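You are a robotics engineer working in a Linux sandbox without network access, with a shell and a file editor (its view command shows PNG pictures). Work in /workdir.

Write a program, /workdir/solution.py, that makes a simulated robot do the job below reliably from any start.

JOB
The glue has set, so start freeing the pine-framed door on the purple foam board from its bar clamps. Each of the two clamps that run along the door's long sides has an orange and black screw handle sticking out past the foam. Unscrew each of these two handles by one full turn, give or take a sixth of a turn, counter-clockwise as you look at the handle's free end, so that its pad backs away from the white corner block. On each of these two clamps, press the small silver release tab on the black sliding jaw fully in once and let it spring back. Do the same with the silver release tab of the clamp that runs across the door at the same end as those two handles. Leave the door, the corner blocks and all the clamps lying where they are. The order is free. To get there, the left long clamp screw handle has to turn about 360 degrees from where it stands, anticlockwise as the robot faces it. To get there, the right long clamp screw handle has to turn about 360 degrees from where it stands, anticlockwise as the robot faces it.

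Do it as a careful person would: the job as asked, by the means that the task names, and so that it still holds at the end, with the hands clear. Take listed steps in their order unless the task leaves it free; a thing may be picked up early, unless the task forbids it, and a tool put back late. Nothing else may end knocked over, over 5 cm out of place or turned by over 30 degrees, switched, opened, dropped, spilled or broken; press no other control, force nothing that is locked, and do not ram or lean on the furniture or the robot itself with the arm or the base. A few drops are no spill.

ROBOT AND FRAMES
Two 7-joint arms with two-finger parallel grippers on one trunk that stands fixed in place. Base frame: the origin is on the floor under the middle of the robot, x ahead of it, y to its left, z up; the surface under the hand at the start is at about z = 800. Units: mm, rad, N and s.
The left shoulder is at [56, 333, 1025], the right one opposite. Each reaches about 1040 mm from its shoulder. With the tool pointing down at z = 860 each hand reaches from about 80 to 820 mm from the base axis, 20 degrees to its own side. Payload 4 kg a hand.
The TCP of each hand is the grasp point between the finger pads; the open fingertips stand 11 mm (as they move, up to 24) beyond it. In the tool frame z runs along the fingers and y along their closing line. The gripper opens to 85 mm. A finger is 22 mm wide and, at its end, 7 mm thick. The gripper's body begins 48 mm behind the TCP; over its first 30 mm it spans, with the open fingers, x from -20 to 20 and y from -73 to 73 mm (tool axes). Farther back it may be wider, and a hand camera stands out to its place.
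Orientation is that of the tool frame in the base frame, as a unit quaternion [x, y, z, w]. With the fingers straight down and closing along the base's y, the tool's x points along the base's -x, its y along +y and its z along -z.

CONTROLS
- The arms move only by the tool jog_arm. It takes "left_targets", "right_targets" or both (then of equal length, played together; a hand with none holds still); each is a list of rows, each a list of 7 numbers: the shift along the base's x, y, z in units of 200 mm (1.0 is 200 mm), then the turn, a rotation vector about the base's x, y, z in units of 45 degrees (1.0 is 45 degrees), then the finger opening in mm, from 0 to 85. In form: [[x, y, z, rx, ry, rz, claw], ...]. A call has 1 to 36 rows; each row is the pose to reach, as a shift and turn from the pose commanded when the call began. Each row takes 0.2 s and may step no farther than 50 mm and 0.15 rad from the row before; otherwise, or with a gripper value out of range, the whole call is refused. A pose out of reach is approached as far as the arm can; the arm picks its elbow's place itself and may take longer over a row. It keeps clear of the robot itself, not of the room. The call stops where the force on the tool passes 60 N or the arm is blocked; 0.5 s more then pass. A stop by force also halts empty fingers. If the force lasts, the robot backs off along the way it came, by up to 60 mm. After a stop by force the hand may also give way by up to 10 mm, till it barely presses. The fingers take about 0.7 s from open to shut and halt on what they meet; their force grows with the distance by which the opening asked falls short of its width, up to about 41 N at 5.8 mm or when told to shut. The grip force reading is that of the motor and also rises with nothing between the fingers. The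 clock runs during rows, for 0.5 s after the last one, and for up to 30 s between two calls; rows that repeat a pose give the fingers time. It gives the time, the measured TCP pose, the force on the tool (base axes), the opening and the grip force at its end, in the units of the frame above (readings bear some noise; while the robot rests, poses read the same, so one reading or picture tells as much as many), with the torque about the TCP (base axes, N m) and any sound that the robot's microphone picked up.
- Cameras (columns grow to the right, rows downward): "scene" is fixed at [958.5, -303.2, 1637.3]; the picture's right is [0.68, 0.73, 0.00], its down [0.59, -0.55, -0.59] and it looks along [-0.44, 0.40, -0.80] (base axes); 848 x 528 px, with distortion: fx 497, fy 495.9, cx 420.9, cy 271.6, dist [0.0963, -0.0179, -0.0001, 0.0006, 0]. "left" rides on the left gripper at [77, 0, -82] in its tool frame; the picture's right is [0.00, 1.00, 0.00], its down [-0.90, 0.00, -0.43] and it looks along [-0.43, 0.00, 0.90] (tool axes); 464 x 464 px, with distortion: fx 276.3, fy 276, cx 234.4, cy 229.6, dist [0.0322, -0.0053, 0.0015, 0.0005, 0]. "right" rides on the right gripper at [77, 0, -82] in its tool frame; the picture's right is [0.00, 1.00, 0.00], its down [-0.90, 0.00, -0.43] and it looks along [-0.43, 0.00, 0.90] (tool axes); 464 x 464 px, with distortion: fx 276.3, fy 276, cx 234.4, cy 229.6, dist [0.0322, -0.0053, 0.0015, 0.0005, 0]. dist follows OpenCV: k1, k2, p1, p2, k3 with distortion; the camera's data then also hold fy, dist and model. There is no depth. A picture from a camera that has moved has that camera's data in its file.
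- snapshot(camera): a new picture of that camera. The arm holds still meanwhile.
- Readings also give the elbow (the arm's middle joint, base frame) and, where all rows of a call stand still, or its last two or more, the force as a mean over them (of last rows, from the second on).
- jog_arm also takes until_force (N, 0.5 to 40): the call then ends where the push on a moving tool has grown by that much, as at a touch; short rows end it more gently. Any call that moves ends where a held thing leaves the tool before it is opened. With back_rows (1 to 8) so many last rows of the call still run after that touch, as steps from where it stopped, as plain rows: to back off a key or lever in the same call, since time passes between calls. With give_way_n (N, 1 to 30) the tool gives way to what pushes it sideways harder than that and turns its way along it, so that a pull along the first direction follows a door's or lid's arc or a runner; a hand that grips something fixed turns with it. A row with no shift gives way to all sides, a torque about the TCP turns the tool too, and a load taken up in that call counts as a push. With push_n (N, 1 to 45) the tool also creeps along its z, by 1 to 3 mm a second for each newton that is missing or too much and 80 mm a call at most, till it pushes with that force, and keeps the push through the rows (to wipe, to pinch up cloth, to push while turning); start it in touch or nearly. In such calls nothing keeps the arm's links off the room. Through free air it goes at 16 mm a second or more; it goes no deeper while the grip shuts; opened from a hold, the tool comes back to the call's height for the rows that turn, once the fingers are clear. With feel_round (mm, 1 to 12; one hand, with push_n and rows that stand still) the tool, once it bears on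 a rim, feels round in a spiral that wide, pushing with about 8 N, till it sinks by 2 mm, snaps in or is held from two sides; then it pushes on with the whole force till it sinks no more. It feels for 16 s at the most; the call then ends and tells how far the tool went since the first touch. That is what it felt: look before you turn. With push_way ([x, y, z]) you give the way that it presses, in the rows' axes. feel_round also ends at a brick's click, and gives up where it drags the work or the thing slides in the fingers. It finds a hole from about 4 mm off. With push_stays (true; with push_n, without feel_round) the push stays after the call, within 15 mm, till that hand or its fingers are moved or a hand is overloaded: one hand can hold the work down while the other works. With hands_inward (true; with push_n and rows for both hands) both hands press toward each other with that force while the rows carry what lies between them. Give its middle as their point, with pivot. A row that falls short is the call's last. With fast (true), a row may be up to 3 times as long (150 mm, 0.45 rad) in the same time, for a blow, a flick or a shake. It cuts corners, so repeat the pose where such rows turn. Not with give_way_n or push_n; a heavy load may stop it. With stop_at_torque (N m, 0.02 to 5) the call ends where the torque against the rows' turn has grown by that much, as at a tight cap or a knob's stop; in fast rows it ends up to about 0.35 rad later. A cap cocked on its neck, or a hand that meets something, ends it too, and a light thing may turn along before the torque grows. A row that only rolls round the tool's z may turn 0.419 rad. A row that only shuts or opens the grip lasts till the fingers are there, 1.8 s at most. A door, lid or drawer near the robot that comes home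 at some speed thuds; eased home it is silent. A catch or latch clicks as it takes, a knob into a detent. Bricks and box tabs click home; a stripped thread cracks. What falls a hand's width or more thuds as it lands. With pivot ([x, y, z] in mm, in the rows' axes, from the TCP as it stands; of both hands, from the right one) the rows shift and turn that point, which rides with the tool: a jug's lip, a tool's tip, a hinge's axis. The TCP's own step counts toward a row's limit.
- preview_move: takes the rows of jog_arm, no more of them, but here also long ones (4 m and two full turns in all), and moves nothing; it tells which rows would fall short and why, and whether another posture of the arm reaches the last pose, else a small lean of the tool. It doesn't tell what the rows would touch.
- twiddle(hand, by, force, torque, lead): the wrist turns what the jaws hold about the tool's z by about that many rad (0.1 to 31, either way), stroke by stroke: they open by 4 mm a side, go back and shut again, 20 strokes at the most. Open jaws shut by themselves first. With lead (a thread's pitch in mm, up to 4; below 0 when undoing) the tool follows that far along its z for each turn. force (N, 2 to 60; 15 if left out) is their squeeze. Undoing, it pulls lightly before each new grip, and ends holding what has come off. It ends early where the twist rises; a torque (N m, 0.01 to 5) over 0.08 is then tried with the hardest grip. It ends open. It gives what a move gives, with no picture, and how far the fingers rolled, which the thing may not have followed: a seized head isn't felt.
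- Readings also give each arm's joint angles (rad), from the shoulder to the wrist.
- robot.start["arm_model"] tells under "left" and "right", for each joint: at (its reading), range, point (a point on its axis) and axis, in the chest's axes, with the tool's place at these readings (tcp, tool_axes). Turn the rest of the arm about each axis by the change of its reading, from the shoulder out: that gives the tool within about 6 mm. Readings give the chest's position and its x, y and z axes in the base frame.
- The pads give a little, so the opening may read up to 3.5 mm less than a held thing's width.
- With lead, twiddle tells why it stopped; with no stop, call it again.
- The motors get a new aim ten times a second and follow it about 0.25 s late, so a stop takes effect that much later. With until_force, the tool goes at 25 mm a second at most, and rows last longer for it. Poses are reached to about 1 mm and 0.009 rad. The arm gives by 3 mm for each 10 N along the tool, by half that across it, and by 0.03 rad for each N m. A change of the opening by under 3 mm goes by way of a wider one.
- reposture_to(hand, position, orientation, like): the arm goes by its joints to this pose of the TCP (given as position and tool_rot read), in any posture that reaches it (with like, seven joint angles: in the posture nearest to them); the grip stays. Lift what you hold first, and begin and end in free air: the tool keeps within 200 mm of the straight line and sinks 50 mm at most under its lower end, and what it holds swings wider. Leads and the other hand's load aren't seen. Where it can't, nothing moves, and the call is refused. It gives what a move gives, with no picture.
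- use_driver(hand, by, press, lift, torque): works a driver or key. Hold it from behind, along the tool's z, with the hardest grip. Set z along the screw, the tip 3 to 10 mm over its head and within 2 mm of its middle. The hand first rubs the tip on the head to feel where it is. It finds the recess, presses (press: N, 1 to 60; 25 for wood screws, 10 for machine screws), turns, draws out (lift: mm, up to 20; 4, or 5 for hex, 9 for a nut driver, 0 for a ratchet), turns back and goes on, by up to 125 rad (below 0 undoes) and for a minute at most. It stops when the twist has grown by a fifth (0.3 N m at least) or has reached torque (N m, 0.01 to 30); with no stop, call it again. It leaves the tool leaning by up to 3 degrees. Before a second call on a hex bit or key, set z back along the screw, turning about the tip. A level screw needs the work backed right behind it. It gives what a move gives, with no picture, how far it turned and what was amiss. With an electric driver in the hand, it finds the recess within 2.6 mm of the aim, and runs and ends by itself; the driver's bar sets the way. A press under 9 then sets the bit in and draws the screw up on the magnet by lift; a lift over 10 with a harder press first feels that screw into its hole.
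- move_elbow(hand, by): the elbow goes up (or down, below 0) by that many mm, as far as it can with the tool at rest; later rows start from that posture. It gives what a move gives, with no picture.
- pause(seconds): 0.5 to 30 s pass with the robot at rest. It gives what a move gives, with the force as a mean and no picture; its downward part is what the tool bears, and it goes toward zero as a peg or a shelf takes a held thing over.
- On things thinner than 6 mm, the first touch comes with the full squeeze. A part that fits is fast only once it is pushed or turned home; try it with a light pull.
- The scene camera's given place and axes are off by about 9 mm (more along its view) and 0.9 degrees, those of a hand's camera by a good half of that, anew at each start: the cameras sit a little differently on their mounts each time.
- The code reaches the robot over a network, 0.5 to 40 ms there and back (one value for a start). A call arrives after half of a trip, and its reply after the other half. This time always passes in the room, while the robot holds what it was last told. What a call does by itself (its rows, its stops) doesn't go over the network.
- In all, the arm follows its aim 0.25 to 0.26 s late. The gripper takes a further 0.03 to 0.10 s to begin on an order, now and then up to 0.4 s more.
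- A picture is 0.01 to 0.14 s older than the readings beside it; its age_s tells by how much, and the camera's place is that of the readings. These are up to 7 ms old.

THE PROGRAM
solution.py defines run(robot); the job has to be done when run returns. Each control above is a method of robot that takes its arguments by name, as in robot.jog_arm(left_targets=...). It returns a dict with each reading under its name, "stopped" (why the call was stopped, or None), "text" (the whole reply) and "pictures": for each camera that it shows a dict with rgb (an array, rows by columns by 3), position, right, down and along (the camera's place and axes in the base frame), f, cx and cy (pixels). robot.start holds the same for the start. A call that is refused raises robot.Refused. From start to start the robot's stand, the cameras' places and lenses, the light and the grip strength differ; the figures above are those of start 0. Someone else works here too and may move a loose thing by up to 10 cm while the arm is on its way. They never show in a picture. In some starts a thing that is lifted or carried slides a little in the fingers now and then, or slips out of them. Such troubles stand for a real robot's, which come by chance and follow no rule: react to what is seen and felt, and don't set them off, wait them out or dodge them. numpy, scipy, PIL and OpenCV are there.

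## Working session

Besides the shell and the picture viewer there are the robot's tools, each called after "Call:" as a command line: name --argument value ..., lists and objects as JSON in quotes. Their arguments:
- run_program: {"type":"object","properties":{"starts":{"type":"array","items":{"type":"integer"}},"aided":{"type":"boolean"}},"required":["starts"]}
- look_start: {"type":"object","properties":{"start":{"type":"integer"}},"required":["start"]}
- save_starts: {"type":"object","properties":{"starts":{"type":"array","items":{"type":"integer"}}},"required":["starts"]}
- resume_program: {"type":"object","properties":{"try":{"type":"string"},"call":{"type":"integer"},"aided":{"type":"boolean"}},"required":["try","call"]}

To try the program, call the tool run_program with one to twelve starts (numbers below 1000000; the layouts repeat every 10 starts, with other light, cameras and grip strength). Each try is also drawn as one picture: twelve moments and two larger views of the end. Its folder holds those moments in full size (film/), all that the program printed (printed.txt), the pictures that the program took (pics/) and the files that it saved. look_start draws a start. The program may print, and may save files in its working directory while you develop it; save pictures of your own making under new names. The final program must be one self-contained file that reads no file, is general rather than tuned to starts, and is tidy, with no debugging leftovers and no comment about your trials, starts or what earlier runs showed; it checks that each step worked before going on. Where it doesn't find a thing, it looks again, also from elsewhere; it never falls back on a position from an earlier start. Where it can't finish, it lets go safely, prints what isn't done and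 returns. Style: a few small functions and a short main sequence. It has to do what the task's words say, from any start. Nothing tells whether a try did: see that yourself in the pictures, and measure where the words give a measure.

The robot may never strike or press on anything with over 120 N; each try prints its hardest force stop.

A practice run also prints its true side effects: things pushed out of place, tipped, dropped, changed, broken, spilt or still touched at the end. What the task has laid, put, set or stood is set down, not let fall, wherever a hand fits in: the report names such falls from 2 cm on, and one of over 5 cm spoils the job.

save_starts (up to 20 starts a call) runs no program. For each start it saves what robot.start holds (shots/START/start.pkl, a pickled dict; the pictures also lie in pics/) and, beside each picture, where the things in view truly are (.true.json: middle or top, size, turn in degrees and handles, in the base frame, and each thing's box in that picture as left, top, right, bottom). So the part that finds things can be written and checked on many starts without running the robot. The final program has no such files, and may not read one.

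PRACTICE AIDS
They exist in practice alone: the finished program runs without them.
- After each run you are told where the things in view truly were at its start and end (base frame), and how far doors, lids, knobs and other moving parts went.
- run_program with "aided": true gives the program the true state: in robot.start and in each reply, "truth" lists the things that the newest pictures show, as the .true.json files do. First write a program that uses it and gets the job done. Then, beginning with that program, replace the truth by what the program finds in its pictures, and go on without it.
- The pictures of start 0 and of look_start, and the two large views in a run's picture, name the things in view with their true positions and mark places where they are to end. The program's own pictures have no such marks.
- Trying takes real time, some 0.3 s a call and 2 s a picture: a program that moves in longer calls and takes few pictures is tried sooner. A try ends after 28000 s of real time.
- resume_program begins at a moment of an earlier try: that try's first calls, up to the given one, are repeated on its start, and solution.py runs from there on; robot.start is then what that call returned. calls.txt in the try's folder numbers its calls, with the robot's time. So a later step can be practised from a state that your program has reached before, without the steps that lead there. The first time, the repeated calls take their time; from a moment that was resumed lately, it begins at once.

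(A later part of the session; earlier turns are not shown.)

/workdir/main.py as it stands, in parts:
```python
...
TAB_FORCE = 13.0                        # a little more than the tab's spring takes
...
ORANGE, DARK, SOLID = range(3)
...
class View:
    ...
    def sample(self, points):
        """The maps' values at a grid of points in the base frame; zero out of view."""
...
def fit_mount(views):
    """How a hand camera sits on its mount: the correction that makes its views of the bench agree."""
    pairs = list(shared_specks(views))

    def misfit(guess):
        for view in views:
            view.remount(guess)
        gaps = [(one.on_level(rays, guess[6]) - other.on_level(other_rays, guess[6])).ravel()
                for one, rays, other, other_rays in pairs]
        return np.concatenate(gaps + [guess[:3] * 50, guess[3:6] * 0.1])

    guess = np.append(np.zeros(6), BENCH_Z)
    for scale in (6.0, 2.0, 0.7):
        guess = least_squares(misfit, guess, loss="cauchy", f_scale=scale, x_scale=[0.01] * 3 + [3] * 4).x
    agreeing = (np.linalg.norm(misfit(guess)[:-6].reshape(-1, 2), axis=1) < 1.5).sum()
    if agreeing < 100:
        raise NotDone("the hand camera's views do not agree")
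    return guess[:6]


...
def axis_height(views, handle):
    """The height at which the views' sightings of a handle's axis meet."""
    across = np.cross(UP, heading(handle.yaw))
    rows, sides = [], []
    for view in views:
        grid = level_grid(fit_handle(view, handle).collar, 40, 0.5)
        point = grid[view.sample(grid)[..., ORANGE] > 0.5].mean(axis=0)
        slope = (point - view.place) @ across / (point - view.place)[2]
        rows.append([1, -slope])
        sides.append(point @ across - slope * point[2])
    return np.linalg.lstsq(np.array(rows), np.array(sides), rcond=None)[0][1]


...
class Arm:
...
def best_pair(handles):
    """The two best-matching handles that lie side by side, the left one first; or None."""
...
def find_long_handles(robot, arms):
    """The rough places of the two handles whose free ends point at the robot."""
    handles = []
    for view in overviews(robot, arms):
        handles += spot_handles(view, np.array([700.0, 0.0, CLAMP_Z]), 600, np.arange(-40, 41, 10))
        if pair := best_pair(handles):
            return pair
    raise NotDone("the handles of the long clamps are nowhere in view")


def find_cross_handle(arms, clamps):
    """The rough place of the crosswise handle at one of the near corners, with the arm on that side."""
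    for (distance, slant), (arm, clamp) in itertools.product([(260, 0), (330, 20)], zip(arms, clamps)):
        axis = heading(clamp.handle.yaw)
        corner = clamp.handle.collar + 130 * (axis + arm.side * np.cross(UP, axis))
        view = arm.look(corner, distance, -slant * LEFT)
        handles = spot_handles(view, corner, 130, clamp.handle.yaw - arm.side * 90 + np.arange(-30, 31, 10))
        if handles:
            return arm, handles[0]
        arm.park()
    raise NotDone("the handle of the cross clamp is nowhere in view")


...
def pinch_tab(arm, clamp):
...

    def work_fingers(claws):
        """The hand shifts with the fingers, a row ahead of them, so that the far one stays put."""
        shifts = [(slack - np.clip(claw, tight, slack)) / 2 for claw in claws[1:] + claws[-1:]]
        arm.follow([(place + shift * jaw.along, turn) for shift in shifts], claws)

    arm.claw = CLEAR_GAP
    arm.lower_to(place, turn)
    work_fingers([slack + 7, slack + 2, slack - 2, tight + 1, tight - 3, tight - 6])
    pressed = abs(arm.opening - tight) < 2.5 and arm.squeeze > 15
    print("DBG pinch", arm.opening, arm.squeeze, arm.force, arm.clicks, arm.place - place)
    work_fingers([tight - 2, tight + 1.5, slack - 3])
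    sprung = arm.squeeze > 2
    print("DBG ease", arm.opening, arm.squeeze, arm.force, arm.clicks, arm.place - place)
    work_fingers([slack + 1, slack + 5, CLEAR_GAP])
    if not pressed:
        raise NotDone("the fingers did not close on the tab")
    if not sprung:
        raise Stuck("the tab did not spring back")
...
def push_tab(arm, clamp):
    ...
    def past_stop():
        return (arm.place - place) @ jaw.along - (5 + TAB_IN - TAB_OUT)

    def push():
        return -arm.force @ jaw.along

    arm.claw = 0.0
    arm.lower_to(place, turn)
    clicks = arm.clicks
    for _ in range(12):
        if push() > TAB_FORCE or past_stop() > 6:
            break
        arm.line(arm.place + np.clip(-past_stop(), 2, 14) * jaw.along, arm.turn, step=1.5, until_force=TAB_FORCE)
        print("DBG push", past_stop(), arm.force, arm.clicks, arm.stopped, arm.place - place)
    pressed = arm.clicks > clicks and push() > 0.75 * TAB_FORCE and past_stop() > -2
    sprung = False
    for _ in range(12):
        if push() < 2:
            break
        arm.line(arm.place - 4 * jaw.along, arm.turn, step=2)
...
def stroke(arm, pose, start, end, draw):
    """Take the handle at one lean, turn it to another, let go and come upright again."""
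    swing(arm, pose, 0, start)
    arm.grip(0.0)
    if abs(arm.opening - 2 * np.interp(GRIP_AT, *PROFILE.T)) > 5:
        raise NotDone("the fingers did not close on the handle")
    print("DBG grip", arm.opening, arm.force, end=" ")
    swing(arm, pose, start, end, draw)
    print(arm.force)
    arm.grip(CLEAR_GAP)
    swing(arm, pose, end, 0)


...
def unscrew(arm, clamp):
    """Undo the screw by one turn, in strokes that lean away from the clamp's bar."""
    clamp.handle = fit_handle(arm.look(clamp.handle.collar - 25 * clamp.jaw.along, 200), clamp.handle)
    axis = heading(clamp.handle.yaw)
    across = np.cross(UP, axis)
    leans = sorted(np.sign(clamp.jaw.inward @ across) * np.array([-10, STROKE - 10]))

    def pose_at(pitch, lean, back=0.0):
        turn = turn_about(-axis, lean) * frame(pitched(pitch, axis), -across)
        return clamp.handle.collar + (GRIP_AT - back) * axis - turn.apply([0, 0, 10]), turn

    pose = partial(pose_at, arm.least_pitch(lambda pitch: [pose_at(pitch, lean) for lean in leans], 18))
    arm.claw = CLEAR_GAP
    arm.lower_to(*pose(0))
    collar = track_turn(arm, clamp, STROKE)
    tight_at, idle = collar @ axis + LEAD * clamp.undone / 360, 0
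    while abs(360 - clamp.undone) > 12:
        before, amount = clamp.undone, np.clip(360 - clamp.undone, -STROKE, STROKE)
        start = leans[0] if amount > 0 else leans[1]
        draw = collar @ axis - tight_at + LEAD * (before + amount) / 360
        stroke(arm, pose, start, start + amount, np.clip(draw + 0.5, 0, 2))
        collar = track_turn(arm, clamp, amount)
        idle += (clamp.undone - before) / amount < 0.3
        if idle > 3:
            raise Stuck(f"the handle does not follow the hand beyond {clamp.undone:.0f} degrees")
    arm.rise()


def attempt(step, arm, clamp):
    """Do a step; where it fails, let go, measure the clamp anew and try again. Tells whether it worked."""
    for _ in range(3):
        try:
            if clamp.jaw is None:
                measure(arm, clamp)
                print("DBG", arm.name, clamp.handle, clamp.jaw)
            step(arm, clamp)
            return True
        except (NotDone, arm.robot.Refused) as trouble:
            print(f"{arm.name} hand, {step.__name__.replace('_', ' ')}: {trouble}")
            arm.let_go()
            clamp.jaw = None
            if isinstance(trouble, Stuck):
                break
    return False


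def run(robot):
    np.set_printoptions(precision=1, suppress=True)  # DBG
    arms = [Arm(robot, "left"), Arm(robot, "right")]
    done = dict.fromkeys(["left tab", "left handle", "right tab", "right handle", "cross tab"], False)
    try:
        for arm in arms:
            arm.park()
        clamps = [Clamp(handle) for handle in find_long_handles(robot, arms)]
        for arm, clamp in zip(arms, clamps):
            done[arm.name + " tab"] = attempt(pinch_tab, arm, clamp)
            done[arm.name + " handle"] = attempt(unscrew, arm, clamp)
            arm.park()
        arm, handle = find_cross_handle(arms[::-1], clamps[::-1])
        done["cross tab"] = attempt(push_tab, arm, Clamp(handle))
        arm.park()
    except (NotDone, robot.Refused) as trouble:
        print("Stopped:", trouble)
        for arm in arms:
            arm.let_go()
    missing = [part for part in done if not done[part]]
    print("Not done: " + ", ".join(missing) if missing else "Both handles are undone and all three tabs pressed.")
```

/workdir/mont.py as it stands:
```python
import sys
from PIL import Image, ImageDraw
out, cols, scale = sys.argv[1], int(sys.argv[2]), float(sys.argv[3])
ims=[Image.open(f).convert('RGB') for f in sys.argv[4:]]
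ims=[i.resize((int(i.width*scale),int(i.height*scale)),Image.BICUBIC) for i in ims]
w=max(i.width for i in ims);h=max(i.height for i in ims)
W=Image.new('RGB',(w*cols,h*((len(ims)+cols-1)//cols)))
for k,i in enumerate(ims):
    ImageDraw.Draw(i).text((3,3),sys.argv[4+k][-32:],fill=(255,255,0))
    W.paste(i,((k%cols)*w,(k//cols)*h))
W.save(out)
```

View /workdir/runs/007_start1/film.png

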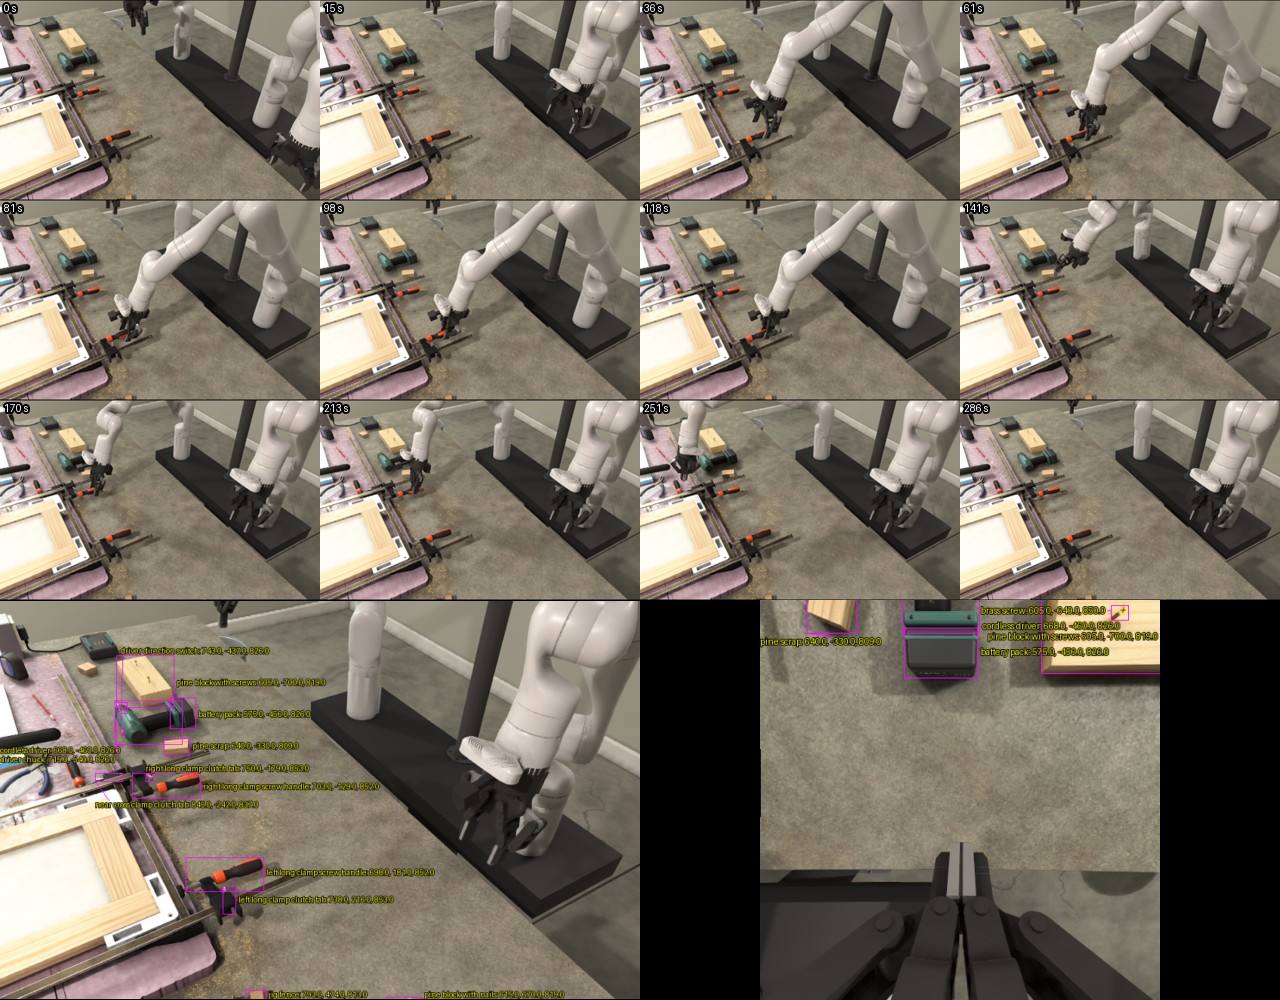

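```bash
cd /workdir && cp main.py main_v2.py && python3 - <<'EOF'
s=open('main.py').read()
def rep(a,b):
    global s
    assert s.count(a)==1,(a,s.count(a))
    s=s.replace(a,b)
rep('np.clip(draw + 0.5, 0, 2))','np.clip(draw + 1, 0.5, 2.5))')
rep('''        point = grid[view.sample(grid)[..., ORANGE] > 0.5].mean(axis=0)
''','''        orange = view.sample(grid)[..., ORANGE]
        point = grid[orange >= orange.max() / 2].mean(axis=0)
''')
rep('''    work_fingers([slack + 7, slack + 2, slack - 2, tight + 1, tight - 3, tight - 6])
    pressed = abs(arm.opening - tight) < 2.5 and arm.squeeze > 15
''','''    clicks = arm.clicks
    work_fingers([slack + 7, slack + 2, slack - 2, tight + 1, tight - 3, tight - 6, tight - 9])
    pressed = arm.squeeze > TAB_FORCE and (arm.clicks > clicks or abs(arm.opening - tight) < 2)
''')
rep('''    for _ in range(12):
        if push() > TAB_FORCE or past_stop() > 6:''','''    for _ in range(16):
        if push() > TAB_FORCE or past_stop() > 7:''')
rep('''    print("DBG grip", arm.opening, arm.force, end=" ")
''','''    print("DBG grip", arm.opening, arm.squeeze, arm.force)
''')
rep('''    print(arm.force)
''','')
rep('''    if agreeing < 100:
''','''    print("DBG mount", agreeing, guess * [1000, 1000, 1000, 1, 1, 1, 1])
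    if agreeing < 100:
''')
rep('''    np.set_printoptions(precision=1, suppress=True)  # DBG
''','''    np.set_printoptions(precision=1, suppress=True)  # DBG
    globals()["print"] = partial(print, file=open("dbg.txt", "w"), flush=True)  # DBG
''')
rep('''        if pair := best_pair(handles):
''','''        print("DBG spotted", [(h.collar[:2].round().tolist(), int(h.yaw), round(float(h.score), 2)) for h in handles])
        if pair := best_pair(handles):
''')
rep('''        if handles:
            return arm, handles[0]
''','''        print("DBG spotted", [(h.collar[:2].round().tolist(), int(h.yaw), round(float(h.score), 2)) for h in handles])
        if handles:
            return arm, handles[0]
''')
rep('''print("DBG", arm.name, clamp.handle, clamp.jaw)''','''print("DBG", arm.name, clamp.handle.collar, clamp.handle.yaw, clamp.jaw.middle, clamp.jaw.along, round(float(clamp.jaw.score), 2))''')
open('main.py','w').write(s)
EOF
cp main.py solution.py && python3 -c "import main"
```

```text
(no output)
```

Call:
run_program --starts '[23,24,25,36,47,58]'

```text
start 23: the program ran to its end; ended at 285 s after 159 calls; force stops 0; side effects: none; picture: runs/008_start23/film.png
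truly, at the start (base frame, mm): left long clamp screw handle middle [651.0, 232.0, 852.0], turned to 0.0 degrees (shut -3888.0, open 216.0); right long clamp screw handle middle [656.0, -77.0, 852.0], turned to -0.0 degrees (shut -3024.0, open 1080.0); left long clamp clutch tab middle [689.0, 267.0, 853.0], turned to -0.0 degrees (shut 0.0, open 9.0); right long clamp clutch tab middle [700.0, -127.0, 853.0], turned to -0.0 degrees (shut 0.0, open 9.0); near cross clamp clutch tab middle [795.0, -193.0, 837.0], turned to -0.0 degrees (shut 0.0, open 9.0); pine scrap middle [590.0, -280.0, 809.0], turned -20.0 degrees; right long clamp sliding jaw middle [715.0, -141.0, 853.0], slid to 871.4 (shut 68.0, open 1000.0); battery pack middle [525.0, -406.0, 826.0], turned -90.0 degrees; cordless driver middle [618.0, -410.0, 826.0], turned -90.0 degrees; driver trigger middle [625.0, -422.0, 826.0], slid to -0.0 (shut 0.0, open 8.0); right long clamp swivel pad middle [762.0, -85.0, 852.0], slid to -0.0 (shut -21.0, open 8.0); left long clamp sliding jaw middle [704.0, 284.0, 853.0], slid to 876.5 (shut 68.0, open 1000.0); near cross clamp sliding jaw middle [779.0, -178.0, 837.0], slid to 458.2 (shut 68.0, open 1000.0); driver direction switch middle [693.0, -387.0, 826.0], slid to 0.0 (shut 0.0, open 14.0); near cross clamp middle [799.0, -225.0, 837.0], turned -90.0 degrees; left long clamp swivel pad middle [758.0, 226.0, 852.0], slid to 0.0 (shut -27.0, open 2.0)
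truly, at the end (base frame, mm): left long clamp screw handle middle [649.0, 230.0, 852.0], turned to -355.6 degrees (shut -3888.0, open 216.0); right long clamp screw handle middle [652.0, -77.0, 852.0], turned to -359.9 degrees (shut -3024.0, open 1080.0); left long clamp clutch tab middle [690.0, 265.0, 853.0], turned to -0.0 degrees (shut 0.0, open 9.0); right long clamp clutch tab middle [698.0, -127.0, 853.0], turned to -0.0 degrees (shut 0.0, open 9.0); near cross clamp clutch tab middle [795.0, -192.0, 837.0], turned to -0.0 degrees (shut 0.0, open 9.0); battery pack middle [525.0, -406.0, 826.0], turned -90.0 degrees; brass screw middle [555.0, -590.0, 850.0], turned to 0.0 degrees (shut -1800.0, open 2520.0); driver trigger middle [625.0, -422.0, 826.0], slid to -0.0 (shut 0.0, open 8.0); cordless driver middle [618.0, -410.0, 826.0], turned -90.0 degrees; pine block with screws middle [555.0, -650.0, 819.0], turned -90.0 degrees; driver chuck middle [665.0, -490.0, 826.0], turned to 0.0 degrees (shut 0.0, open 360.0); steel screw middle [555.0, -710.0, 850.0], turned to 0.0 degrees (shut -1800.0, open 2520.0); pine scrap middle [590.0, -280.0, 809.0], turned -20.0 degrees; pine block with nails middle [565.0, 720.0, 819.0], turned -90.0 degrees; driver direction switch middle [693.0, -387.0, 826.0], slid to 0.0 (shut 0.0, open 14.0); left long clamp sliding jaw middle [704.0, 282.0, 853.0], slid to 873.8 (shut 68.0, open 1000.0)
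truly, parts that move: left long clamp screw handle turns from -3888 (shut) to 216 (open) degrees: 0 at the start, -355.6 to 0 on the way, -355.6 at the end; right long clamp screw handle turns from -3024 (shut) to 1080 (open) degrees: -0 at the start, -359.9 to -0 on the way, -359.9 at the end; left long clamp clutch tab turns from 0 (shut) to 9 (open) degrees: -0 at the start, -0 to 9 on the way, -0 at the end; right long clamp clutch tab turns from 0 (shut) to 9 (open) degrees: -0 at the start, -0 to 9 on the way, -0 at the end; near cross clamp clutch tab turns from 0 (shut) to 9 (open) degrees: -0 at the start, -0 to 9 on the way, -0 at the end; right long clamp sliding jaw slides from 68 (shut) to 1000 (open) mm: 871.4 at the start, 871.2 to 871.6 on the way, 871.3 at the end; driver trigger slides from 0 (shut) to 8 (open) mm: -0 at the start, -0 to -0 on the way, -0 at the end; right long clamp swivel pad slides from -21 (shut) to 8 (open) mm: -0 at the start, -2.5 to -0 on the way, -2.5 at the end

start 24: the program ran to its end; ended at 282 s after 156 calls; force stops 0; side effects: none; picture: runs/008_start24/film.png
truly, at the start (base frame, mm): left long clamp screw handle middle [701.0, 182.0, 852.0], turned to 0.0 degrees (shut -3888.0, open 216.0); right long clamp screw handle middle [706.0, -127.0, 852.0], turned to -0.0 degrees (shut -3024.0, open 1080.0); left long clamp clutch tab middle [739.0, 217.0, 853.0], turned to -0.0 degrees (shut 0.0, open 9.0); right long clamp clutch tab middle [750.0, -177.0, 853.0], turned to -0.0 degrees (shut 0.0, open 9.0); near cross clamp clutch tab middle [845.0, -243.0, 837.0], turned to -0.0 degrees (shut 0.0, open 9.0); pine scrap middle [640.0, -330.0, 809.0], turned -20.0 degrees; battery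 pack middle [575.0, -456.0, 826.0], turned -90.0 degrees; right long clamp sliding jaw middle [765.0, -192.0, 853.0], slid to 871.4 (shut 68.0, open 1000.0); left long clamp sliding jaw middle [754.0, 234.0, 853.0], slid to 876.5 (shut 68.0, open 1000.0); cordless driver middle [668.0, -460.0, 826.0], turned -90.0 degrees; driver trigger middle [674.0, -472.0, 826.0], slid to -0.0 (shut 0.0, open 8.0); right long clamp swivel pad middle [812.0, -135.0, 852.0], slid to -0.0 (shut -21.0, open 8.0); driver direction switch middle [742.0, -437.0, 826.0], slid to 0.0 (shut 0.0, open 14.0); near cross clamp sliding jaw middle [829.0, -228.0, 837.0], slid to 458.2 (shut 68.0, open 1000.0); left long clamp swivel pad middle [808.0, 176.0, 852.0], slid to 0.0 (shut -27.0, open 2.0); near cross clamp middle [849.0, -275.0, 837.0], turned -90.0 degrees
truly, at the end (base frame, mm): left long clamp screw handle middle [698.0, 182.0, 852.0], turned to -357.0 degrees (shut -3888.0, open 216.0); right long clamp screw handle middle [702.0, -128.0, 852.0], turned to -359.9 degrees (shut -3024.0, open 1080.0); left long clamp clutch tab middle [739.0, 217.0, 853.0], turned to -0.0 degrees (shut 0.0, open 9.0); right long clamp clutch tab middle [749.0, -178.0, 853.0], turned to -0.0 degrees (shut 0.0, open 9.0); near cross clamp clutch tab middle [845.0, -241.0, 837.0], turned to -0.0 degrees (shut 0.0, open 9.0); battery pack middle [575.0, -456.0, 826.0], turned -90.0 degrees; brass screw middle [605.0, -640.0, 850.0], turned to 0.0 degrees (shut -1800.0, open 2520.0); driver trigger middle [674.0, -472.0, 826.0], slid to -0.0 (shut 0.0, open 8.0); cordless driver middle [668.0, -460.0, 826.0], turned -90.0 degrees; pine scrap middle [640.0, -330.0, 809.0], turned -20.0 degrees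; pine block with screws middle [605.0, -700.0, 819.0], turned -90.0 degrees; driver chuck middle [715.0, -541.0, 826.0], turned to 0.0 degrees (shut 0.0, open 360.0); steel screw middle [605.0, -760.0, 850.0], turned to 0.0 degrees (shut -1800.0, open 2520.0); driver direction switch middle [742.0, -437.0, 826.0], slid to 0.0 (shut 0.0, open 14.0)
truly, parts that move: left long clamp screw handle turns from -3888 (shut) to 216 (open) degrees: 0 at the start, -357.1 to 0 on the way, -357 at the end; right long clamp screw handle turns from -3024 (shut) to 1080 (open) degrees: -0 at the start, -359.9 to 0.1 on the way, -359.9 at the end; left long clamp clutch tab turns from 0 (shut) to 9 (open) degrees: -0 at the start, -0 to 9 on the way, -0 at the end; right long clamp clutch tab turns from 0 (shut) to 9 (open) degrees: -0 at the start, -0 to 9 on the way, -0 at the end; near cross clamp clutch tab turns from 0 (shut) to 9 (open) degrees: -0 at the start, -0 to 9 on the way, -0 at the end; right long clamp sliding jaw slides from 68 (shut) to 1000 (open) mm: 871.4 at the start, 871.3 to 871.5 on the way, 871.5 at the end; left long clamp sliding jaw slides from 68 (shut) to 1000 (open) mm: 876.5 at the start, 875 to 877.5 on the way, 875.1 at the end; driver trigger slides from 0 (shut) to 8 (open) mm: -0 at the start, -0 to -0 on the way, -0 at the end

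start 25: the program ran to its end; ended at 284 s after 162 calls; force stops 0; side effects: none; picture: runs/008_start25/film.png
truly, at the start (base frame, mm): left long clamp screw handle middle [651.0, 182.0, 852.0], turned to 0.0 degrees (shut -3888.0, open 216.0); right long clamp screw handle middle [656.0, -127.0, 852.0], turned to -0.0 degrees (shut -3024.0, open 1080.0); left long clamp clutch tab middle [689.0, 217.0, 853.0], turned to -0.0 degrees (shut 0.0, open 9.0); right long clamp clutch tab middle [700.0, -177.0, 853.0], turned to -0.0 degrees (shut 0.0, open 9.0); near cross clamp clutch tab middle [795.0, -243.0, 837.0], turned to -0.0 degrees (shut 0.0, open 9.0); steel nail middle [565.0, 610.0, 846.0], slid to 0.0 (shut -12.0, open 20.0); copper nail middle [565.0, 740.0, 846.0], slid to 0.0 (shut -12.0, open 20.0); pine block with nails middle [565.0, 670.0, 819.0], turned -90.0 degrees; sander switch middle [705.0, 709.0, 857.0], slid to 0.0 (shut 0.0, open 16.0); pine scrap middle [560.0, 900.0, 809.0], turned -120.0 degrees; pine scrap middle [590.0, -330.0, 809.0], turned -20.0 degrees; right long clamp sliding jaw middle [715.0, -192.0, 853.0], slid to 871.4 (shut 68.0, open 1000.0); cordless palm sander middle [740.0, 716.0, 855.0], turned -90.0 degrees; battery pack middle [740.0, 783.0, 866.0], turned -90.0 degrees; sander pad middle [740.0, 700.0, 808.0], turned to 0.0 degrees (shut 0.0, open 360.0); right long clamp swivel pad middle [762.0, -135.0, 852.0], slid to -0.0 (shut -21.0, open 8.0)
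truly, at the end (base frame, mm): left long clamp screw handle middle [648.0, 183.0, 852.0], turned to -356.3 degrees (shut -3888.0, open 216.0); right long clamp screw handle middle [651.0, -127.0, 852.0], turned to -358.1 degrees (shut -3024.0, open 1080.0); left long clamp clutch tab middle [688.0, 217.0, 853.0], turned to -0.0 degrees (shut 0.0, open 9.0); right long clamp clutch tab middle [698.0, -177.0, 853.0], turned to -0.0 degrees (shut 0.0, open 9.0); near cross clamp clutch tab middle [795.0, -242.0, 837.0], turned to -0.0 degrees (shut 0.0, open 9.0); battery pack middle [525.0, -456.0, 826.0], turned -90.0 degrees; steel nail middle [565.0, 610.0, 846.0], slid to 0.0 (shut -12.0, open 20.0); brass screw middle [555.0, -640.0, 850.0], turned to 0.0 degrees (shut -1800.0, open 2520.0); driver trigger middle [624.0, -472.0, 826.0], slid to -0.0 (shut 0.0, open 8.0); cordless driver middle [618.0, -460.0, 826.0], turned -90.0 degrees; pine scrap middle [590.0, -330.0, 809.0], turned -20.0 degrees; pine block with nails middle [565.0, 670.0, 819.0], turned -90.0 degrees; driver chuck middle [665.0, -541.0, 826.0], turned to 0.0 degrees (shut 0.0, open 360.0); pine block with screws middle [555.0, -700.0, 819.0], turned -90.0 degrees; driver direction switch middle [692.0, -437.0, 826.0], slid to 0.0 (shut 0.0, open 14.0); copper nail middle [565.0, 740.0, 846.0], slid to 0.0 (shut -12.0, open 20.0)
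truly, parts that move: left long clamp screw handle turns from -3888 (shut) to 216 (open) degrees: 0 at the start, -356.3 to 0 on the way, -356.3 at the end; right long clamp screw handle turns from -3024 (shut) to 1080 (open) degrees: -0 at the start, -358.1 to 0.4 on the way, -358.1 at the end; left long clamp clutch tab turns from 0 (shut) to 9 (open) degrees: -0 at the start, -0 to 9 on the way, -0 at the end; right long clamp clutch tab turns from 0 (shut) to 9 (open) degrees: -0 at the start, -0 to 9 on the way, -0 at the end; near cross clamp clutch tab turns from 0 (shut) to 9 (open) degrees: -0 at the start, -0 to 9 on the way, -0 at the end; steel nail slides from -12 (shut) to 20 (open) mm: 0 at the start, 0 to 0 on the way, 0 at the end; copper nail slides from -12 (shut) to 20 (open) mm: 0 at the start, 0 to 0 on the way, 0 at the end; sander switch slides from 0 (shut) to 16 (open) mm: 0 at the start, 0 to 0 on the way, 0 at the end

start 36: the program ran to its end; ended at 286 s after 160 calls; force stops 0; side effects: none; picture: runs/008_start36/film.png
truly, at the start (base frame, mm): left long clamp screw handle middle [651.0, 232.0, 852.0], turned to 0.0 degrees (shut -3888.0, open 216.0); right long clamp screw handle middle [656.0, -77.0, 852.0], turned to -0.0 degrees (shut -3024.0, open 1080.0); left long clamp clutch tab middle [689.0, 267.0, 853.0], turned to -0.0 degrees (shut 0.0, open 9.0); right long clamp clutch tab middle [700.0, -127.0, 853.0], turned to -0.0 degrees (shut 0.0, open 9.0); near cross clamp clutch tab middle [795.0, -193.0, 837.0], turned to -0.0 degrees (shut 0.0, open 9.0); right long clamp sliding jaw middle [715.0, -142.0, 853.0], slid to 871.4 (shut 68.0, open 1000.0); pine scrap middle [590.0, -280.0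, 809.0], turned -20.0 degrees; right long clamp swivel pad middle [762.0, -85.0, 852.0], slid to -0.0 (shut -21.0, open 8.0); left long clamp sliding jaw middle [704.0, 284.0, 853.0], slid to 876.5 (shut 68.0, open 1000.0); near cross clamp sliding jaw middle [779.0, -178.0, 837.0], slid to 458.2 (shut 68.0, open 1000.0); near cross clamp middle [799.0, -225.0, 837.0], turned -90.0 degrees; battery pack middle [525.0, -406.0, 826.0], turned -90.0 degrees; left long clamp swivel pad middle [758.0, 226.0, 852.0], slid to 0.0 (shut -27.0, open 2.0); cordless driver middle [618.0, -410.0, 826.0], turned -90.0 degrees; corner block middle [834.0, -72.0, 838.0], turned 0.0 degrees; driver direction switch middle [692.0, -387.0, 826.0], slid to 0.0 (shut 0.0, open 14.0)
truly, at the end (base frame, mm): left long clamp screw handle middle [648.0, 232.0, 852.0], turned to -355.3 degrees (shut -3888.0, open 216.0); right long clamp screw handle middle [651.0, -78.0, 852.0], turned to -357.8 degrees (shut -3024.0, open 1080.0); left long clamp clutch tab middle [689.0, 267.0, 853.0], turned to -0.0 degrees (shut 0.0, open 9.0); right long clamp clutch tab middle [697.0, -128.0, 853.0], turned to -0.0 degrees (shut 0.0, open 9.0); near cross clamp clutch tab middle [795.0, -192.0, 837.0], turned to -0.0 degrees (shut 0.0, open 9.0); battery pack middle [525.0, -406.0, 826.0], turned -90.0 degrees; brass screw middle [555.0, -590.0, 850.0], turned to 0.0 degrees (shut -1800.0, open 2520.0); driver trigger middle [624.0, -422.0, 826.0], slid to -0.0 (shut 0.0, open 8.0); cordless driver middle [618.0, -410.0, 826.0], turned -90.0 degrees; pine block with screws middle [555.0, -650.0, 819.0], turned -90.0 degrees; pine scrap middle [590.0, -280.0, 809.0], turned -20.0 degrees; pine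 block with nails middle [565.0, 720.0, 819.0], turned -90.0 degrees; driver direction switch middle [692.0, -387.0, 826.0], slid to 0.0 (shut 0.0, open 14.0); left long clamp sliding jaw middle [703.0, 284.0, 853.0], slid to 874.7 (shut 68.0, open 1000.0); jig fence middle [743.0, 524.0, 813.0], slid to 0.0 (shut 0.0, open 20.0); jig right wing cam middle [763.0, 464.0, 833.0], turned to 0.0 degrees (shut 0.0, open 80.0)
truly, parts that move: left long clamp screw handle turns from -3888 (shut) to 216 (open) degrees: 0 at the start, -355.3 to 0 on the way, -355.3 at the end; right long clamp screw handle turns from -3024 (shut) to 1080 (open) degrees: -0 at the start, -357.8 to -0 on the way, -357.8 at the end; left long clamp clutch tab turns from 0 (shut) to 9 (open) degrees: -0 at the start, -0 to 9 on the way, -0 at the end; right long clamp clutch tab turns from 0 (shut) to 9 (open) degrees: -0 at the start, -0 to 9 on the way, -0 at the end; near cross clamp clutch tab turns from 0 (shut) to 9 (open) degrees: -0 at the start, -0 to 9 on the way, -0 at the end; right long clamp sliding jaw slides from 68 (shut) to 1000 (open) mm: 871.4 at the start, 871.4 to 873 on the way, 872.4 at the end; right long clamp swivel pad slides from -21 (shut) to 8 (open) mm: -0 at the start, -2.5 to -0 on the way, -2.5 at the end; left long clamp sliding jaw slides from 68 (shut) to 1000 (open) mm: 876.5 at the start, 874.6 to 876.5 on the way, 874.7 at the end

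start 47: the program ran to its end; ended at 281 s after 159 calls; force stops 0; side effects: none; picture: runs/008_start47/film.png
truly, at the start (base frame, mm): left long clamp screw handle middle [701.0, 182.0, 852.0], turned to 0.0 degrees (shut -3888.0, open 216.0); right long clamp screw handle middle [706.0, -127.0, 852.0], turned to -0.0 degrees (shut -3024.0, open 1080.0); left long clamp clutch tab middle [739.0, 217.0, 853.0], turned to -0.0 degrees (shut 0.0, open 9.0); right long clamp clutch tab middle [750.0, -177.0, 853.0], turned to -0.0 degrees (shut 0.0, open 9.0); near cross clamp clutch tab middle [845.0, -243.0, 837.0], turned to -0.0 degrees (shut 0.0, open 9.0); pine scrap middle [640.0, -330.0, 809.0], turned -20.0 degrees; battery pack middle [575.0, -456.0, 826.0], turned -90.0 degrees; right long clamp sliding jaw middle [765.0, -192.0, 853.0], slid to 871.4 (shut 68.0, open 1000.0); cordless driver middle [668.0, -460.0, 826.0], turned -90.0 degrees; driver trigger middle [674.0, -472.0, 826.0], slid to -0.0 (shut 0.0, open 8.0); driver direction switch middle [742.0, -437.0, 826.0], slid to 0.0 (shut 0.0, open 14.0); right long clamp swivel pad middle [812.0, -135.0, 852.0], slid to -0.0 (shut -21.0, open 8.0); near cross clamp sliding jaw middle [829.0, -228.0, 837.0], slid to 458.2 (shut 68.0, open 1000.0); left long clamp sliding jaw middle [754.0, 234.0, 853.0], slid to 876.5 (shut 68.0, open 1000.0); near cross clamp middle [849.0, -275.0, 837.0], turned -90.0 degrees; driver chuck middle [715.0, -541.0, 826.0], turned to 0.0 degrees (shut 0.0, open 360.0)
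truly, at the end (base frame, mm): left long clamp screw handle middle [697.0, 187.0, 842.0], turned to -364.5 degrees (shut -3888.0, open 216.0); right long clamp screw handle middle [703.0, -126.0, 852.0], turned to -356.4 degrees (shut -3024.0, open 1080.0); left long clamp clutch tab middle [737.0, 221.0, 849.0], turned to -0.0 degrees (shut 0.0, open 9.0); right long clamp clutch tab middle [749.0, -177.0, 853.0], turned to -0.0 degrees (shut 0.0, open 9.0); near cross clamp clutch tab middle [845.0, -241.0, 837.0], turned to -0.0 degrees (shut 0.0, open 9.0); battery pack middle [575.0, -456.0, 826.0], turned -90.0 degrees; brass screw middle [605.0, -640.0, 850.0], turned to 0.0 degrees (shut -1800.0, open 2520.0); driver trigger middle [674.0, -472.0, 826.0], slid to -0.0 (shut 0.0, open 8.0); cordless driver middle [668.0, -460.0, 826.0], turned -90.0 degrees; pine block with nails middle [615.0, 670.0, 819.0], turned -90.0 degrees; pine scrap middle [640.0, -330.0, 809.0], turned -20.0 degrees; pine block with screws middle [605.0, -700.0, 819.0], turned -90.0 degrees; driver chuck middle [715.0, -541.0, 826.0], turned to 0.0 degrees (shut 0.0, open 360.0); driver direction switch middle [742.0, -437.0, 826.0], slid to 0.0 (shut 0.0, open 14.0); jig fence middle [793.0, 474.0, 813.0], slid to 0.0 (shut 0.0, open 20.0)
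truly, parts that move: left long clamp screw handle turns from -3888 (shut) to 216 (open) degrees: 0 at the start, -364.5 to 0.5 on the way, -364.5 at the end; right long clamp screw handle turns from -3024 (shut) to 1080 (open) degrees: -0 at the start, -356.4 to -0 on the way, -356.4 at the end; left long clamp clutch tab turns from 0 (shut) to 9 (open) degrees: -0 at the start, -0 to 9 on the way, -0 at the end; right long clamp clutch tab turns from 0 (shut) to 9 (open) degrees: -0 at the start, -0 to 9 on the way, -0 at the end; near cross clamp clutch tab turns from 0 (shut) to 9 (open) degrees: -0 at the start, -0 to 9 on the way, -0 at the end; right long clamp sliding jaw slides from 68 (shut) to 1000 (open) mm: 871.4 at the start, 871 to 871.4 on the way, 871.3 at the end; driver trigger slides from 0 (shut) to 8 (open) mm: -0 at the start, -0 to -0 on the way, -0 at the end; driver direction switch slides from 0 (shut) to 14 (open) mm: 0 at the start, 0 to 0 on the way, 0 at the end

start 58: the program ran to its end; ended at 279 s after 156 calls; force stops 0; side effects: none; picture: runs/008_start58/film.png
truly, at the start (base frame, mm): left long clamp screw handle middle [651.0, 182.0, 852.0], turned to 0.0 degrees (shut -3888.0, open 216.0); right long clamp screw handle middle [656.0, -127.0, 852.0], turned to -0.0 degrees (shut -3024.0, open 1080.0); left long clamp clutch tab middle [689.0, 217.0, 853.0], turned to -0.0 degrees (shut 0.0, open 9.0); right long clamp clutch tab middle [700.0, -177.0, 853.0], turned to -0.0 degrees (shut 0.0, open 9.0); near cross clamp clutch tab middle [795.0, -243.0, 837.0], turned to -0.0 degrees (shut 0.0, open 9.0); pine scrap middle [590.0, -330.0, 809.0], turned -20.0 degrees; right long clamp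 sliding jaw middle [715.0, -191.0, 853.0], slid to 871.4 (shut 68.0, open 1000.0); left long clamp sliding jaw middle [704.0, 234.0, 853.0], slid to 876.5 (shut 68.0, open 1000.0); right long clamp swivel pad middle [762.0, -135.0, 852.0], slid to -0.0 (shut -21.0, open 8.0); battery pack middle [525.0, -456.0, 826.0], turned -90.0 degrees; left long clamp swivel pad middle [758.0, 176.0, 852.0], slid to 0.0 (shut -27.0, open 2.0); near cross clamp sliding jaw middle [779.0, -228.0, 837.0], slid to 458.2 (shut 68.0, open 1000.0); near cross clamp middle [799.0, -275.0, 837.0], turned -90.0 degrees; cordless driver middle [618.0, -460.0, 826.0], turned -90.0 degrees; driver trigger middle [625.0, -472.0, 826.0], slid to -0.0 (shut 0.0, open 8.0); driver direction switch middle [693.0, -437.0, 826.0], slid to 0.0 (shut 0.0, open 14.0)
truly, at the end (base frame, mm): left long clamp screw handle middle [648.0, 181.0, 852.0], turned to -355.5 degrees (shut -3888.0, open 216.0); right long clamp screw handle middle [652.0, -126.0, 852.0], turned to -356.9 degrees (shut -3024.0, open 1080.0); left long clamp clutch tab middle [688.0, 216.0, 853.0], turned to -0.0 degrees (shut 0.0, open 9.0); right long clamp clutch tab middle [699.0, -176.0, 853.0], turned to -0.0 degrees (shut 0.0, open 9.0); near cross clamp clutch tab middle [795.0, -241.0, 837.0], turned to -0.0 degrees (shut 0.0, open 9.0); battery pack middle [525.0, -456.0, 826.0], turned -90.0 degrees; steel nail middle [565.0, 610.0, 846.0], slid to 0.0 (shut -12.0, open 20.0); brass screw middle [555.0, -640.0, 850.0], turned to 0.0 degrees (shut -1800.0, open 2520.0); driver trigger middle [625.0, -472.0, 826.0], slid to -0.0 (shut 0.0, open 8.0); cordless driver middle [618.0, -460.0, 826.0], turned -90.0 degrees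; pine scrap middle [590.0, -330.0, 809.0], turned -20.0 degrees; pine block with nails middle [565.0, 670.0, 819.0], turned -90.0 degrees; driver chuck middle [665.0, -540.0, 826.0], turned to 0.0 degrees (shut 0.0, open 360.0); pine block with screws middle [555.0, -700.0, 819.0], turned -90.0 degrees; driver direction switch middle [693.0, -437.0, 826.0], slid to 0.0 (shut 0.0, open 14.0); jig fence middle [743.0, 474.0, 813.0], slid to 0.0 (shut 0.0, open 20.0)
truly, parts that move: left long clamp screw handle turns from -3888 (shut) to 216 (open) degrees: 0 at the start, -355.5 to 0 on the way, -355.5 at the end; right long clamp screw handle turns from -3024 (shut) to 1080 (open) degrees: -0 at the start, -356.9 to -0 on the way, -356.9 at the end; left long clamp clutch tab turns from 0 (shut) to 9 (open) degrees: -0 at the start, -0 to 9 on the way, -0 at the end; right long clamp clutch tab turns from 0 (shut) to 9 (open) degrees: -0 at the start, -0 to 9 on the way, -0 at the end; near cross clamp clutch tab turns from 0 (shut) to 9 (open) degrees: -0 at the start, -0 to 9 on the way, -0 at the end; right long clamp sliding jaw slides from 68 (shut) to 1000 (open) mm: 871.4 at the start, 870.8 to 871.4 on the way, 870.9 at the end; left long clamp sliding jaw slides from 68 (shut) to 1000 (open) mm: 876.5 at the start, 875.7 to 876.5 on the way, 875.8 at the end; right long clamp swivel pad slides from -21 (shut) to 8 (open) mm: -0 at the start, -2.5 to -0 on the way, -2.5 at the end
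```

```bash
cd /workdir && cut -c1-200 runs/008_start47/dbg.txt | head -24; for s in 23 24 25 36 47 58; do echo "== $s"; grep -v "DBG grip\|DBG push\|DBG back\|DBG undone" runs/008_start$s/dbg.txt | cut -c1-150; done; python3 mont.py v/s47.png 4 0.8 $(ls runs/008_start47/pics/*_left.png | tail -9)
```

```text
DBG spotted [([722.0, 182.0], 0, 0.26), ([730.0, -125.0], 0, 0.2), ([878.0, -250.0], -20, 0.08)]
DBG mount 1385 [  2.5  -0.1  -9.2   2.9   2.4  -0.4 800.5]
DBG scores 0.28 [0.2, 0.1, 0.14]
DBG left [735.5 181.  853.6] -3.0 [750.4 242.9 853.6] [1. 0. 0.] 0.42
DBG pinch 29.9 33.9 [1.3 0.  3.4] 1 [ 5.  -0.2  0.6]
DBG ease 36.7 7.0 [2.4 0.6 0.2] 1 [ 1.2  0.2 -1.6]
DBG undone 0.0 155.0 [0. 0. 0.] -3.0 0.31
DBG grip 26.9 39.6 [-0.2 -0.2  0.2]
DBG undone 55.0 30.0 [-1.   0.5  0. ] -3.0 0.3
DBG grip 26.3 39.2 [-0.3 -0.9  0.7]
DBG undone 107.0 82.0 [-2.5 -1.5  0. ] -3.0 0.3
DBG grip 26.5 39.9 [-2.1  0.1 -0.7]
DBG undone 178.0 153.0 [-0.5  0.5  0. ] -3.0 0.32
DBG grip 26.5 39.5 [-0.9 -0.8  0. ]
DBG undone 218.0 13.0 [-6.5  0.5  0. ] -5.0 0.13
DBG grip 26.9 39.4 [-1.2 -0.8 -0.4]
DBG undone 268.0 63.0 [-6.5 -2.5  0. ] -6.0 0.12
DBG grip 26.1 39.2 [-1.9 -1.  -0.9]
DBG undone 362.0 157.0 [-5.5  2.5  0. ] -2.0 0.13
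DBG mount 1634 [ -6.5  -5.2   5.8   2.3  -2.3   1.2 800.2]
DBG scores 0.29 [0.22, 0.14, 0.11]
DBG right [ 741.5 -130.5  853.7] -4.0 [ 761.8 -203.2  853.7] [1. 0. 0.] 0.45
DBG pinch 30.8 37.1 [0.2 0.5 4.1] 1 [ 4.  -0.4  2.1]
DBG ease 37.1 7.7 [ 2.6  0.5 -0.3] 1 [ 1.3 -0.5 -0.2]
== 23
DBG spotted [([700.0, 200.0], 0, 0.27), ([708.0, -108.0], 0, 0.25), ([858.0, -232.0], -20, 0.08)]
DBG mount 2167 [  5.9  -1.5  -6.   -0.9   0.6  11.1 800. ]
DBG scores 0.24 [0.26, 0.11, 0.15]
DBG left [686.  229.5 853.7] -3.0 [700.4 291.9 853.7] [1. 0. 0.] 0.46
DBG pinch 29.1 35.2 [ 2.9 -0.6  0.6] 1 [ 4.2 -0.1  1.8]
DBG ease 36.4 3.3 [-2.1  1.7 -1. ] 1 [ 1.1  0.  -2.9]
DBG mount 1459 [  0.5   1.8  -7.9   3.    0.6  -6.  800.5]
DBG scores 0.25 [0.27, 0.17, 0.13]
DBG right [690.5 -80.  853.8] -4.0 [ 711.3 -152.7  853.8] [1. 0. 0.] 0.47
DBG pinch 29.8 31.8 [ 3.2 -0.4  1.2] 1 [4.5 0.4 1.8]
DBG ease 35.7 5.1 [-0.3  0.   0.6] 1 [ 1.4 -0.3 -1.2]
DBG spotted [([835.0, -209.0], 86, 0.32)]
DBG scores 0.29 [0.17, 0.17, 0.12]
DBG right [ 835.6 -208.3  835.7] 90.0 [ 768.6 -181.3  835.7] [0. 1. 0.] 0.29
Both handles are undone and all three tabs pressed.
== 24
DBG spotted [([728.0, 180.0], 0, 0.3), ([725.0, -132.0], -10, 0.17)]
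DBG mount 1909 [ -3.7  -3.3   3.6   2.2  -0.5  14.2 799.9]
DBG scores 0.25 [0.24, 0.09, 0.13]
DBG left [736.  180.  853.5] -3.0 [750.9 242.4 853.5] [1. 0. 0.] 0.45
DBG pinch 29.9 37.2 [ 2.5 -1.3  0.7] 1 [ 2.8 -0.6 -0.1]
DBG ease 36.8 6.6 [0.3 0.5 1. ] 1 [1.9 0.5 0.2]
DBG mount 1630 [ -3.2  -3.3  -0.9   2.8  -2.7   4.8 800.2]
DBG scores 0.27 [0.31, 0.15, 0.12]
DBG right [ 740.5 -130.   853.7] -4.0 [ 761.3 -203.2  853.7] [1. 0. 0.] 0.49
DBG pinch 31.2 38.1 [ 2.6 -0.4  2.9] 1 [4.4 0.2 0.2]
DBG ease 37.4 7.2 [ 2.8 -0.1  0.4] 1 [ 1.6  0.4 -1. ]
DBG spotted [([884.0, -259.0], 86, 0.29)]
DBG scores 0.24 [0.14, 0.16, 0.12]
DBG right [ 886.1 -258.3  837.4] 88.0 [ 818.4 -231.5  837.4] [0. 1. 0.] 0.27
Both handles are undone and all three tabs pressed.
== 25
DBG spotted [([675.0, 165.0], 0, 0.27), ([672.0, -152.0], 0, 0.13)]
DBG mount 1822 [  3.6   5.6   2.9   1.9  -3.9  -2.8 800.4]
DBG scores 0.28 [0.26, 0.1, 0.14]
DBG left [685.  180.  853.9] -3.0 [699.9 242.4 853.9] [1. 0. 0.] 0.43
DBG pinch 29.1 26.8 [ 2.4 -0.6  1. ] 1 [ 4.3 -0.6  0.5]
DBG ease 36.0 6.1 [0.7 0.4 0.2] 1 [ 0.7  0.1 -0.7]
DBG mount 1633 [ -3.7 -13.9   1.2  -2.6  -0.1   1.8 800.6]
DBG scores 0.3 [0.27, 0.16, 0.12]
DBG right [ 690.  -130.   853.3] -4.0 [ 710.8 -203.2  853.3] [1. 0. 0.] 0.45
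DBG pinch 29.4 26.9 [1.3 2.  1.7] 1 [ 4.8 -0.8  1.7]
DBG ease 36.7 4.6 [-1.  -0.6  0.7] 1 [ 1.2 -0.9 -1.5]
DBG spotted [([833.0, -257.0], 86, 0.27)]
DBG scores 0.29 [0.14, 0.15, 0.11]
DBG right [ 835.6 -257.8  837.5] 90.0 [ 768.1 -231.3  837.5] [-0.  1.  0.] 0.28
Both handles are undone and all three tabs pressed.
== 36
DBG spotted [([692.0, 225.0], 0, 0.19), ([700.0, -90.0], 0, 0.16), ([840.0, 392.0], -30, 0.09)]
DBG mount 2261 [ -2.5  11.2  -6.1   0.    4.5   9.5 799.8]
DBG scores 0.24 [0.26, 0.11, 0.12]
DBG left [687.5 231.  853.9] -3.0 [701.4 292.9 853.9] [1. 0. 0.] 0.47
DBG pinch 29.1 28.9 [ 1.7 -0.8  2.4] 1 [ 3.6 -0.1  1.7]
DBG ease 36.5 5.9 [ 1.  -0.8  0. ] 1 [ 1.3 -0.8 -1.4]
DBG mount 1782 [ -4.3  -1.3  -6.4   4.3   1.7   1.6 800. ]
DBG scores 0.27 [0.25, 0.14, 0.11]
DBG right [691.  -80.  853.7] -4.0 [ 711.3 -152.7  853.7] [1. 0. 0.] 0.48
DBG pinch 29.6 29.6 [2.4 1.  4.3] 1 [4.4 0.6 2.1]
DBG ease 36.0 3.5 [-2.5 -0.3  0.2] 2 [-0.3 -0.9 -3.2]
DBG spotted [([836.0, -209.0], 86, 0.27)]
DBG scores 0.3 [0.15, 0.16, 0.1]
DBG right [ 836.6 -208.3  834.7] 90.0 [ 768.1 -181.3  834.7] [-0.  1.  0.] 0.28
Both handles are undone and all three tabs pressed.
== 47
DBG spotted [([722.0, 182.0], 0, 0.26), ([730.0, -125.0], 0, 0.2), ([878.0, -250.0], -20, 0.08)]
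DBG mount 1385 [  2.5  -0.1  -9.2   2.9   2.4  -0.4 800.5]
DBG scores 0.28 [0.2, 0.1, 0.14]
DBG left [735.5 181.  853.6] -3.0 [750.4 242.9 853.6] [1. 0. 0.] 0.42
DBG pinch 29.9 33.9 [1.3 0.  3.4] 1 [ 5.  -0.2  0.6]
DBG ease 36.7 7.0 [2.4 0.6 0.2] 1 [ 1.2  0.2 -1.6]
DBG mount 1634 [ -6.5  -5.2   5.8   2.3  -2.3   1.2 800.2]
DBG scores 0.29 [0.22, 0.14, 0.11]
DBG right [ 741.5 -130.5  853.7] -4.0 [ 761.8 -203.2  853.7] [1. 0. 0.] 0.45
DBG pinch 30.8 37.1 [0.2 0.5 4.1] 1 [ 4.  -0.4  2.1]
DBG ease 37.1 7.7 [ 2.6  0.5 -0.3] 1 [ 1.3 -0.5 -0.2]
DBG spotted [([885.0, -259.0], 86, 0.27)]
DBG scores 0.26 [0.13, 0.14, 0.1]
DBG right [ 886.6 -258.3  837.3] 88.0 [ 819.4 -231.   837.3] [0. 1. 0.] 0.28
Both handles are undone and all three tabs pressed.
== 58
DBG spotted [([705.0, -128.0], 0, 0.25), ([700.0, 178.0], 0, 0.22)]
DBG mount 1132 [  4.8  -3.7  -5.    5.6  -0.4  -9.7 800.2]
DBG scores 0.3 [0.27, 0.12, 0.17]
DBG left [685.5 179.  853.8] -3.0 [699.9 241.4 853.8] [1. 0. 0.] 0.41
DBG pinch 29.5 23.6 [ 2.4 -0.9  2.4] 1 [4.8 0.  0.8]
DBG ease 37.0 6.0 [ 2.3  1.3 -0.1] 1 [ 1.4  1.1 -1. ]
DBG mount 1360 [ -2.4   1.7   3.4   0.9  -1.8  -5.  800.5]
DBG scores 0.29 [0.24, 0.16, 0.13]
DBG right [ 690.  -130.5  853.6] -4.0 [ 711.3 -203.2  853.6] [1. 0. 0.] 0.46
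DBG pinch 29.2 22.9 [ 3.6 -0.5 -0.3] 1 [ 4.6 -0.3  0.1]
DBG ease 37.3 5.9 [1.7 1.2 0.6] 1 [1.4 0.7 0.4]
DBG spotted [([835.0, -259.0], 86, 0.3)]
DBG scores 0.27 [0.15, 0.16, 0.11]
DBG right [ 835.6 -258.3  838.6] 90.0 [ 768.6 -231.8  838.6] [-0.  1.  0.] 0.3
Both handles are undone and all three tabs pressed.
```

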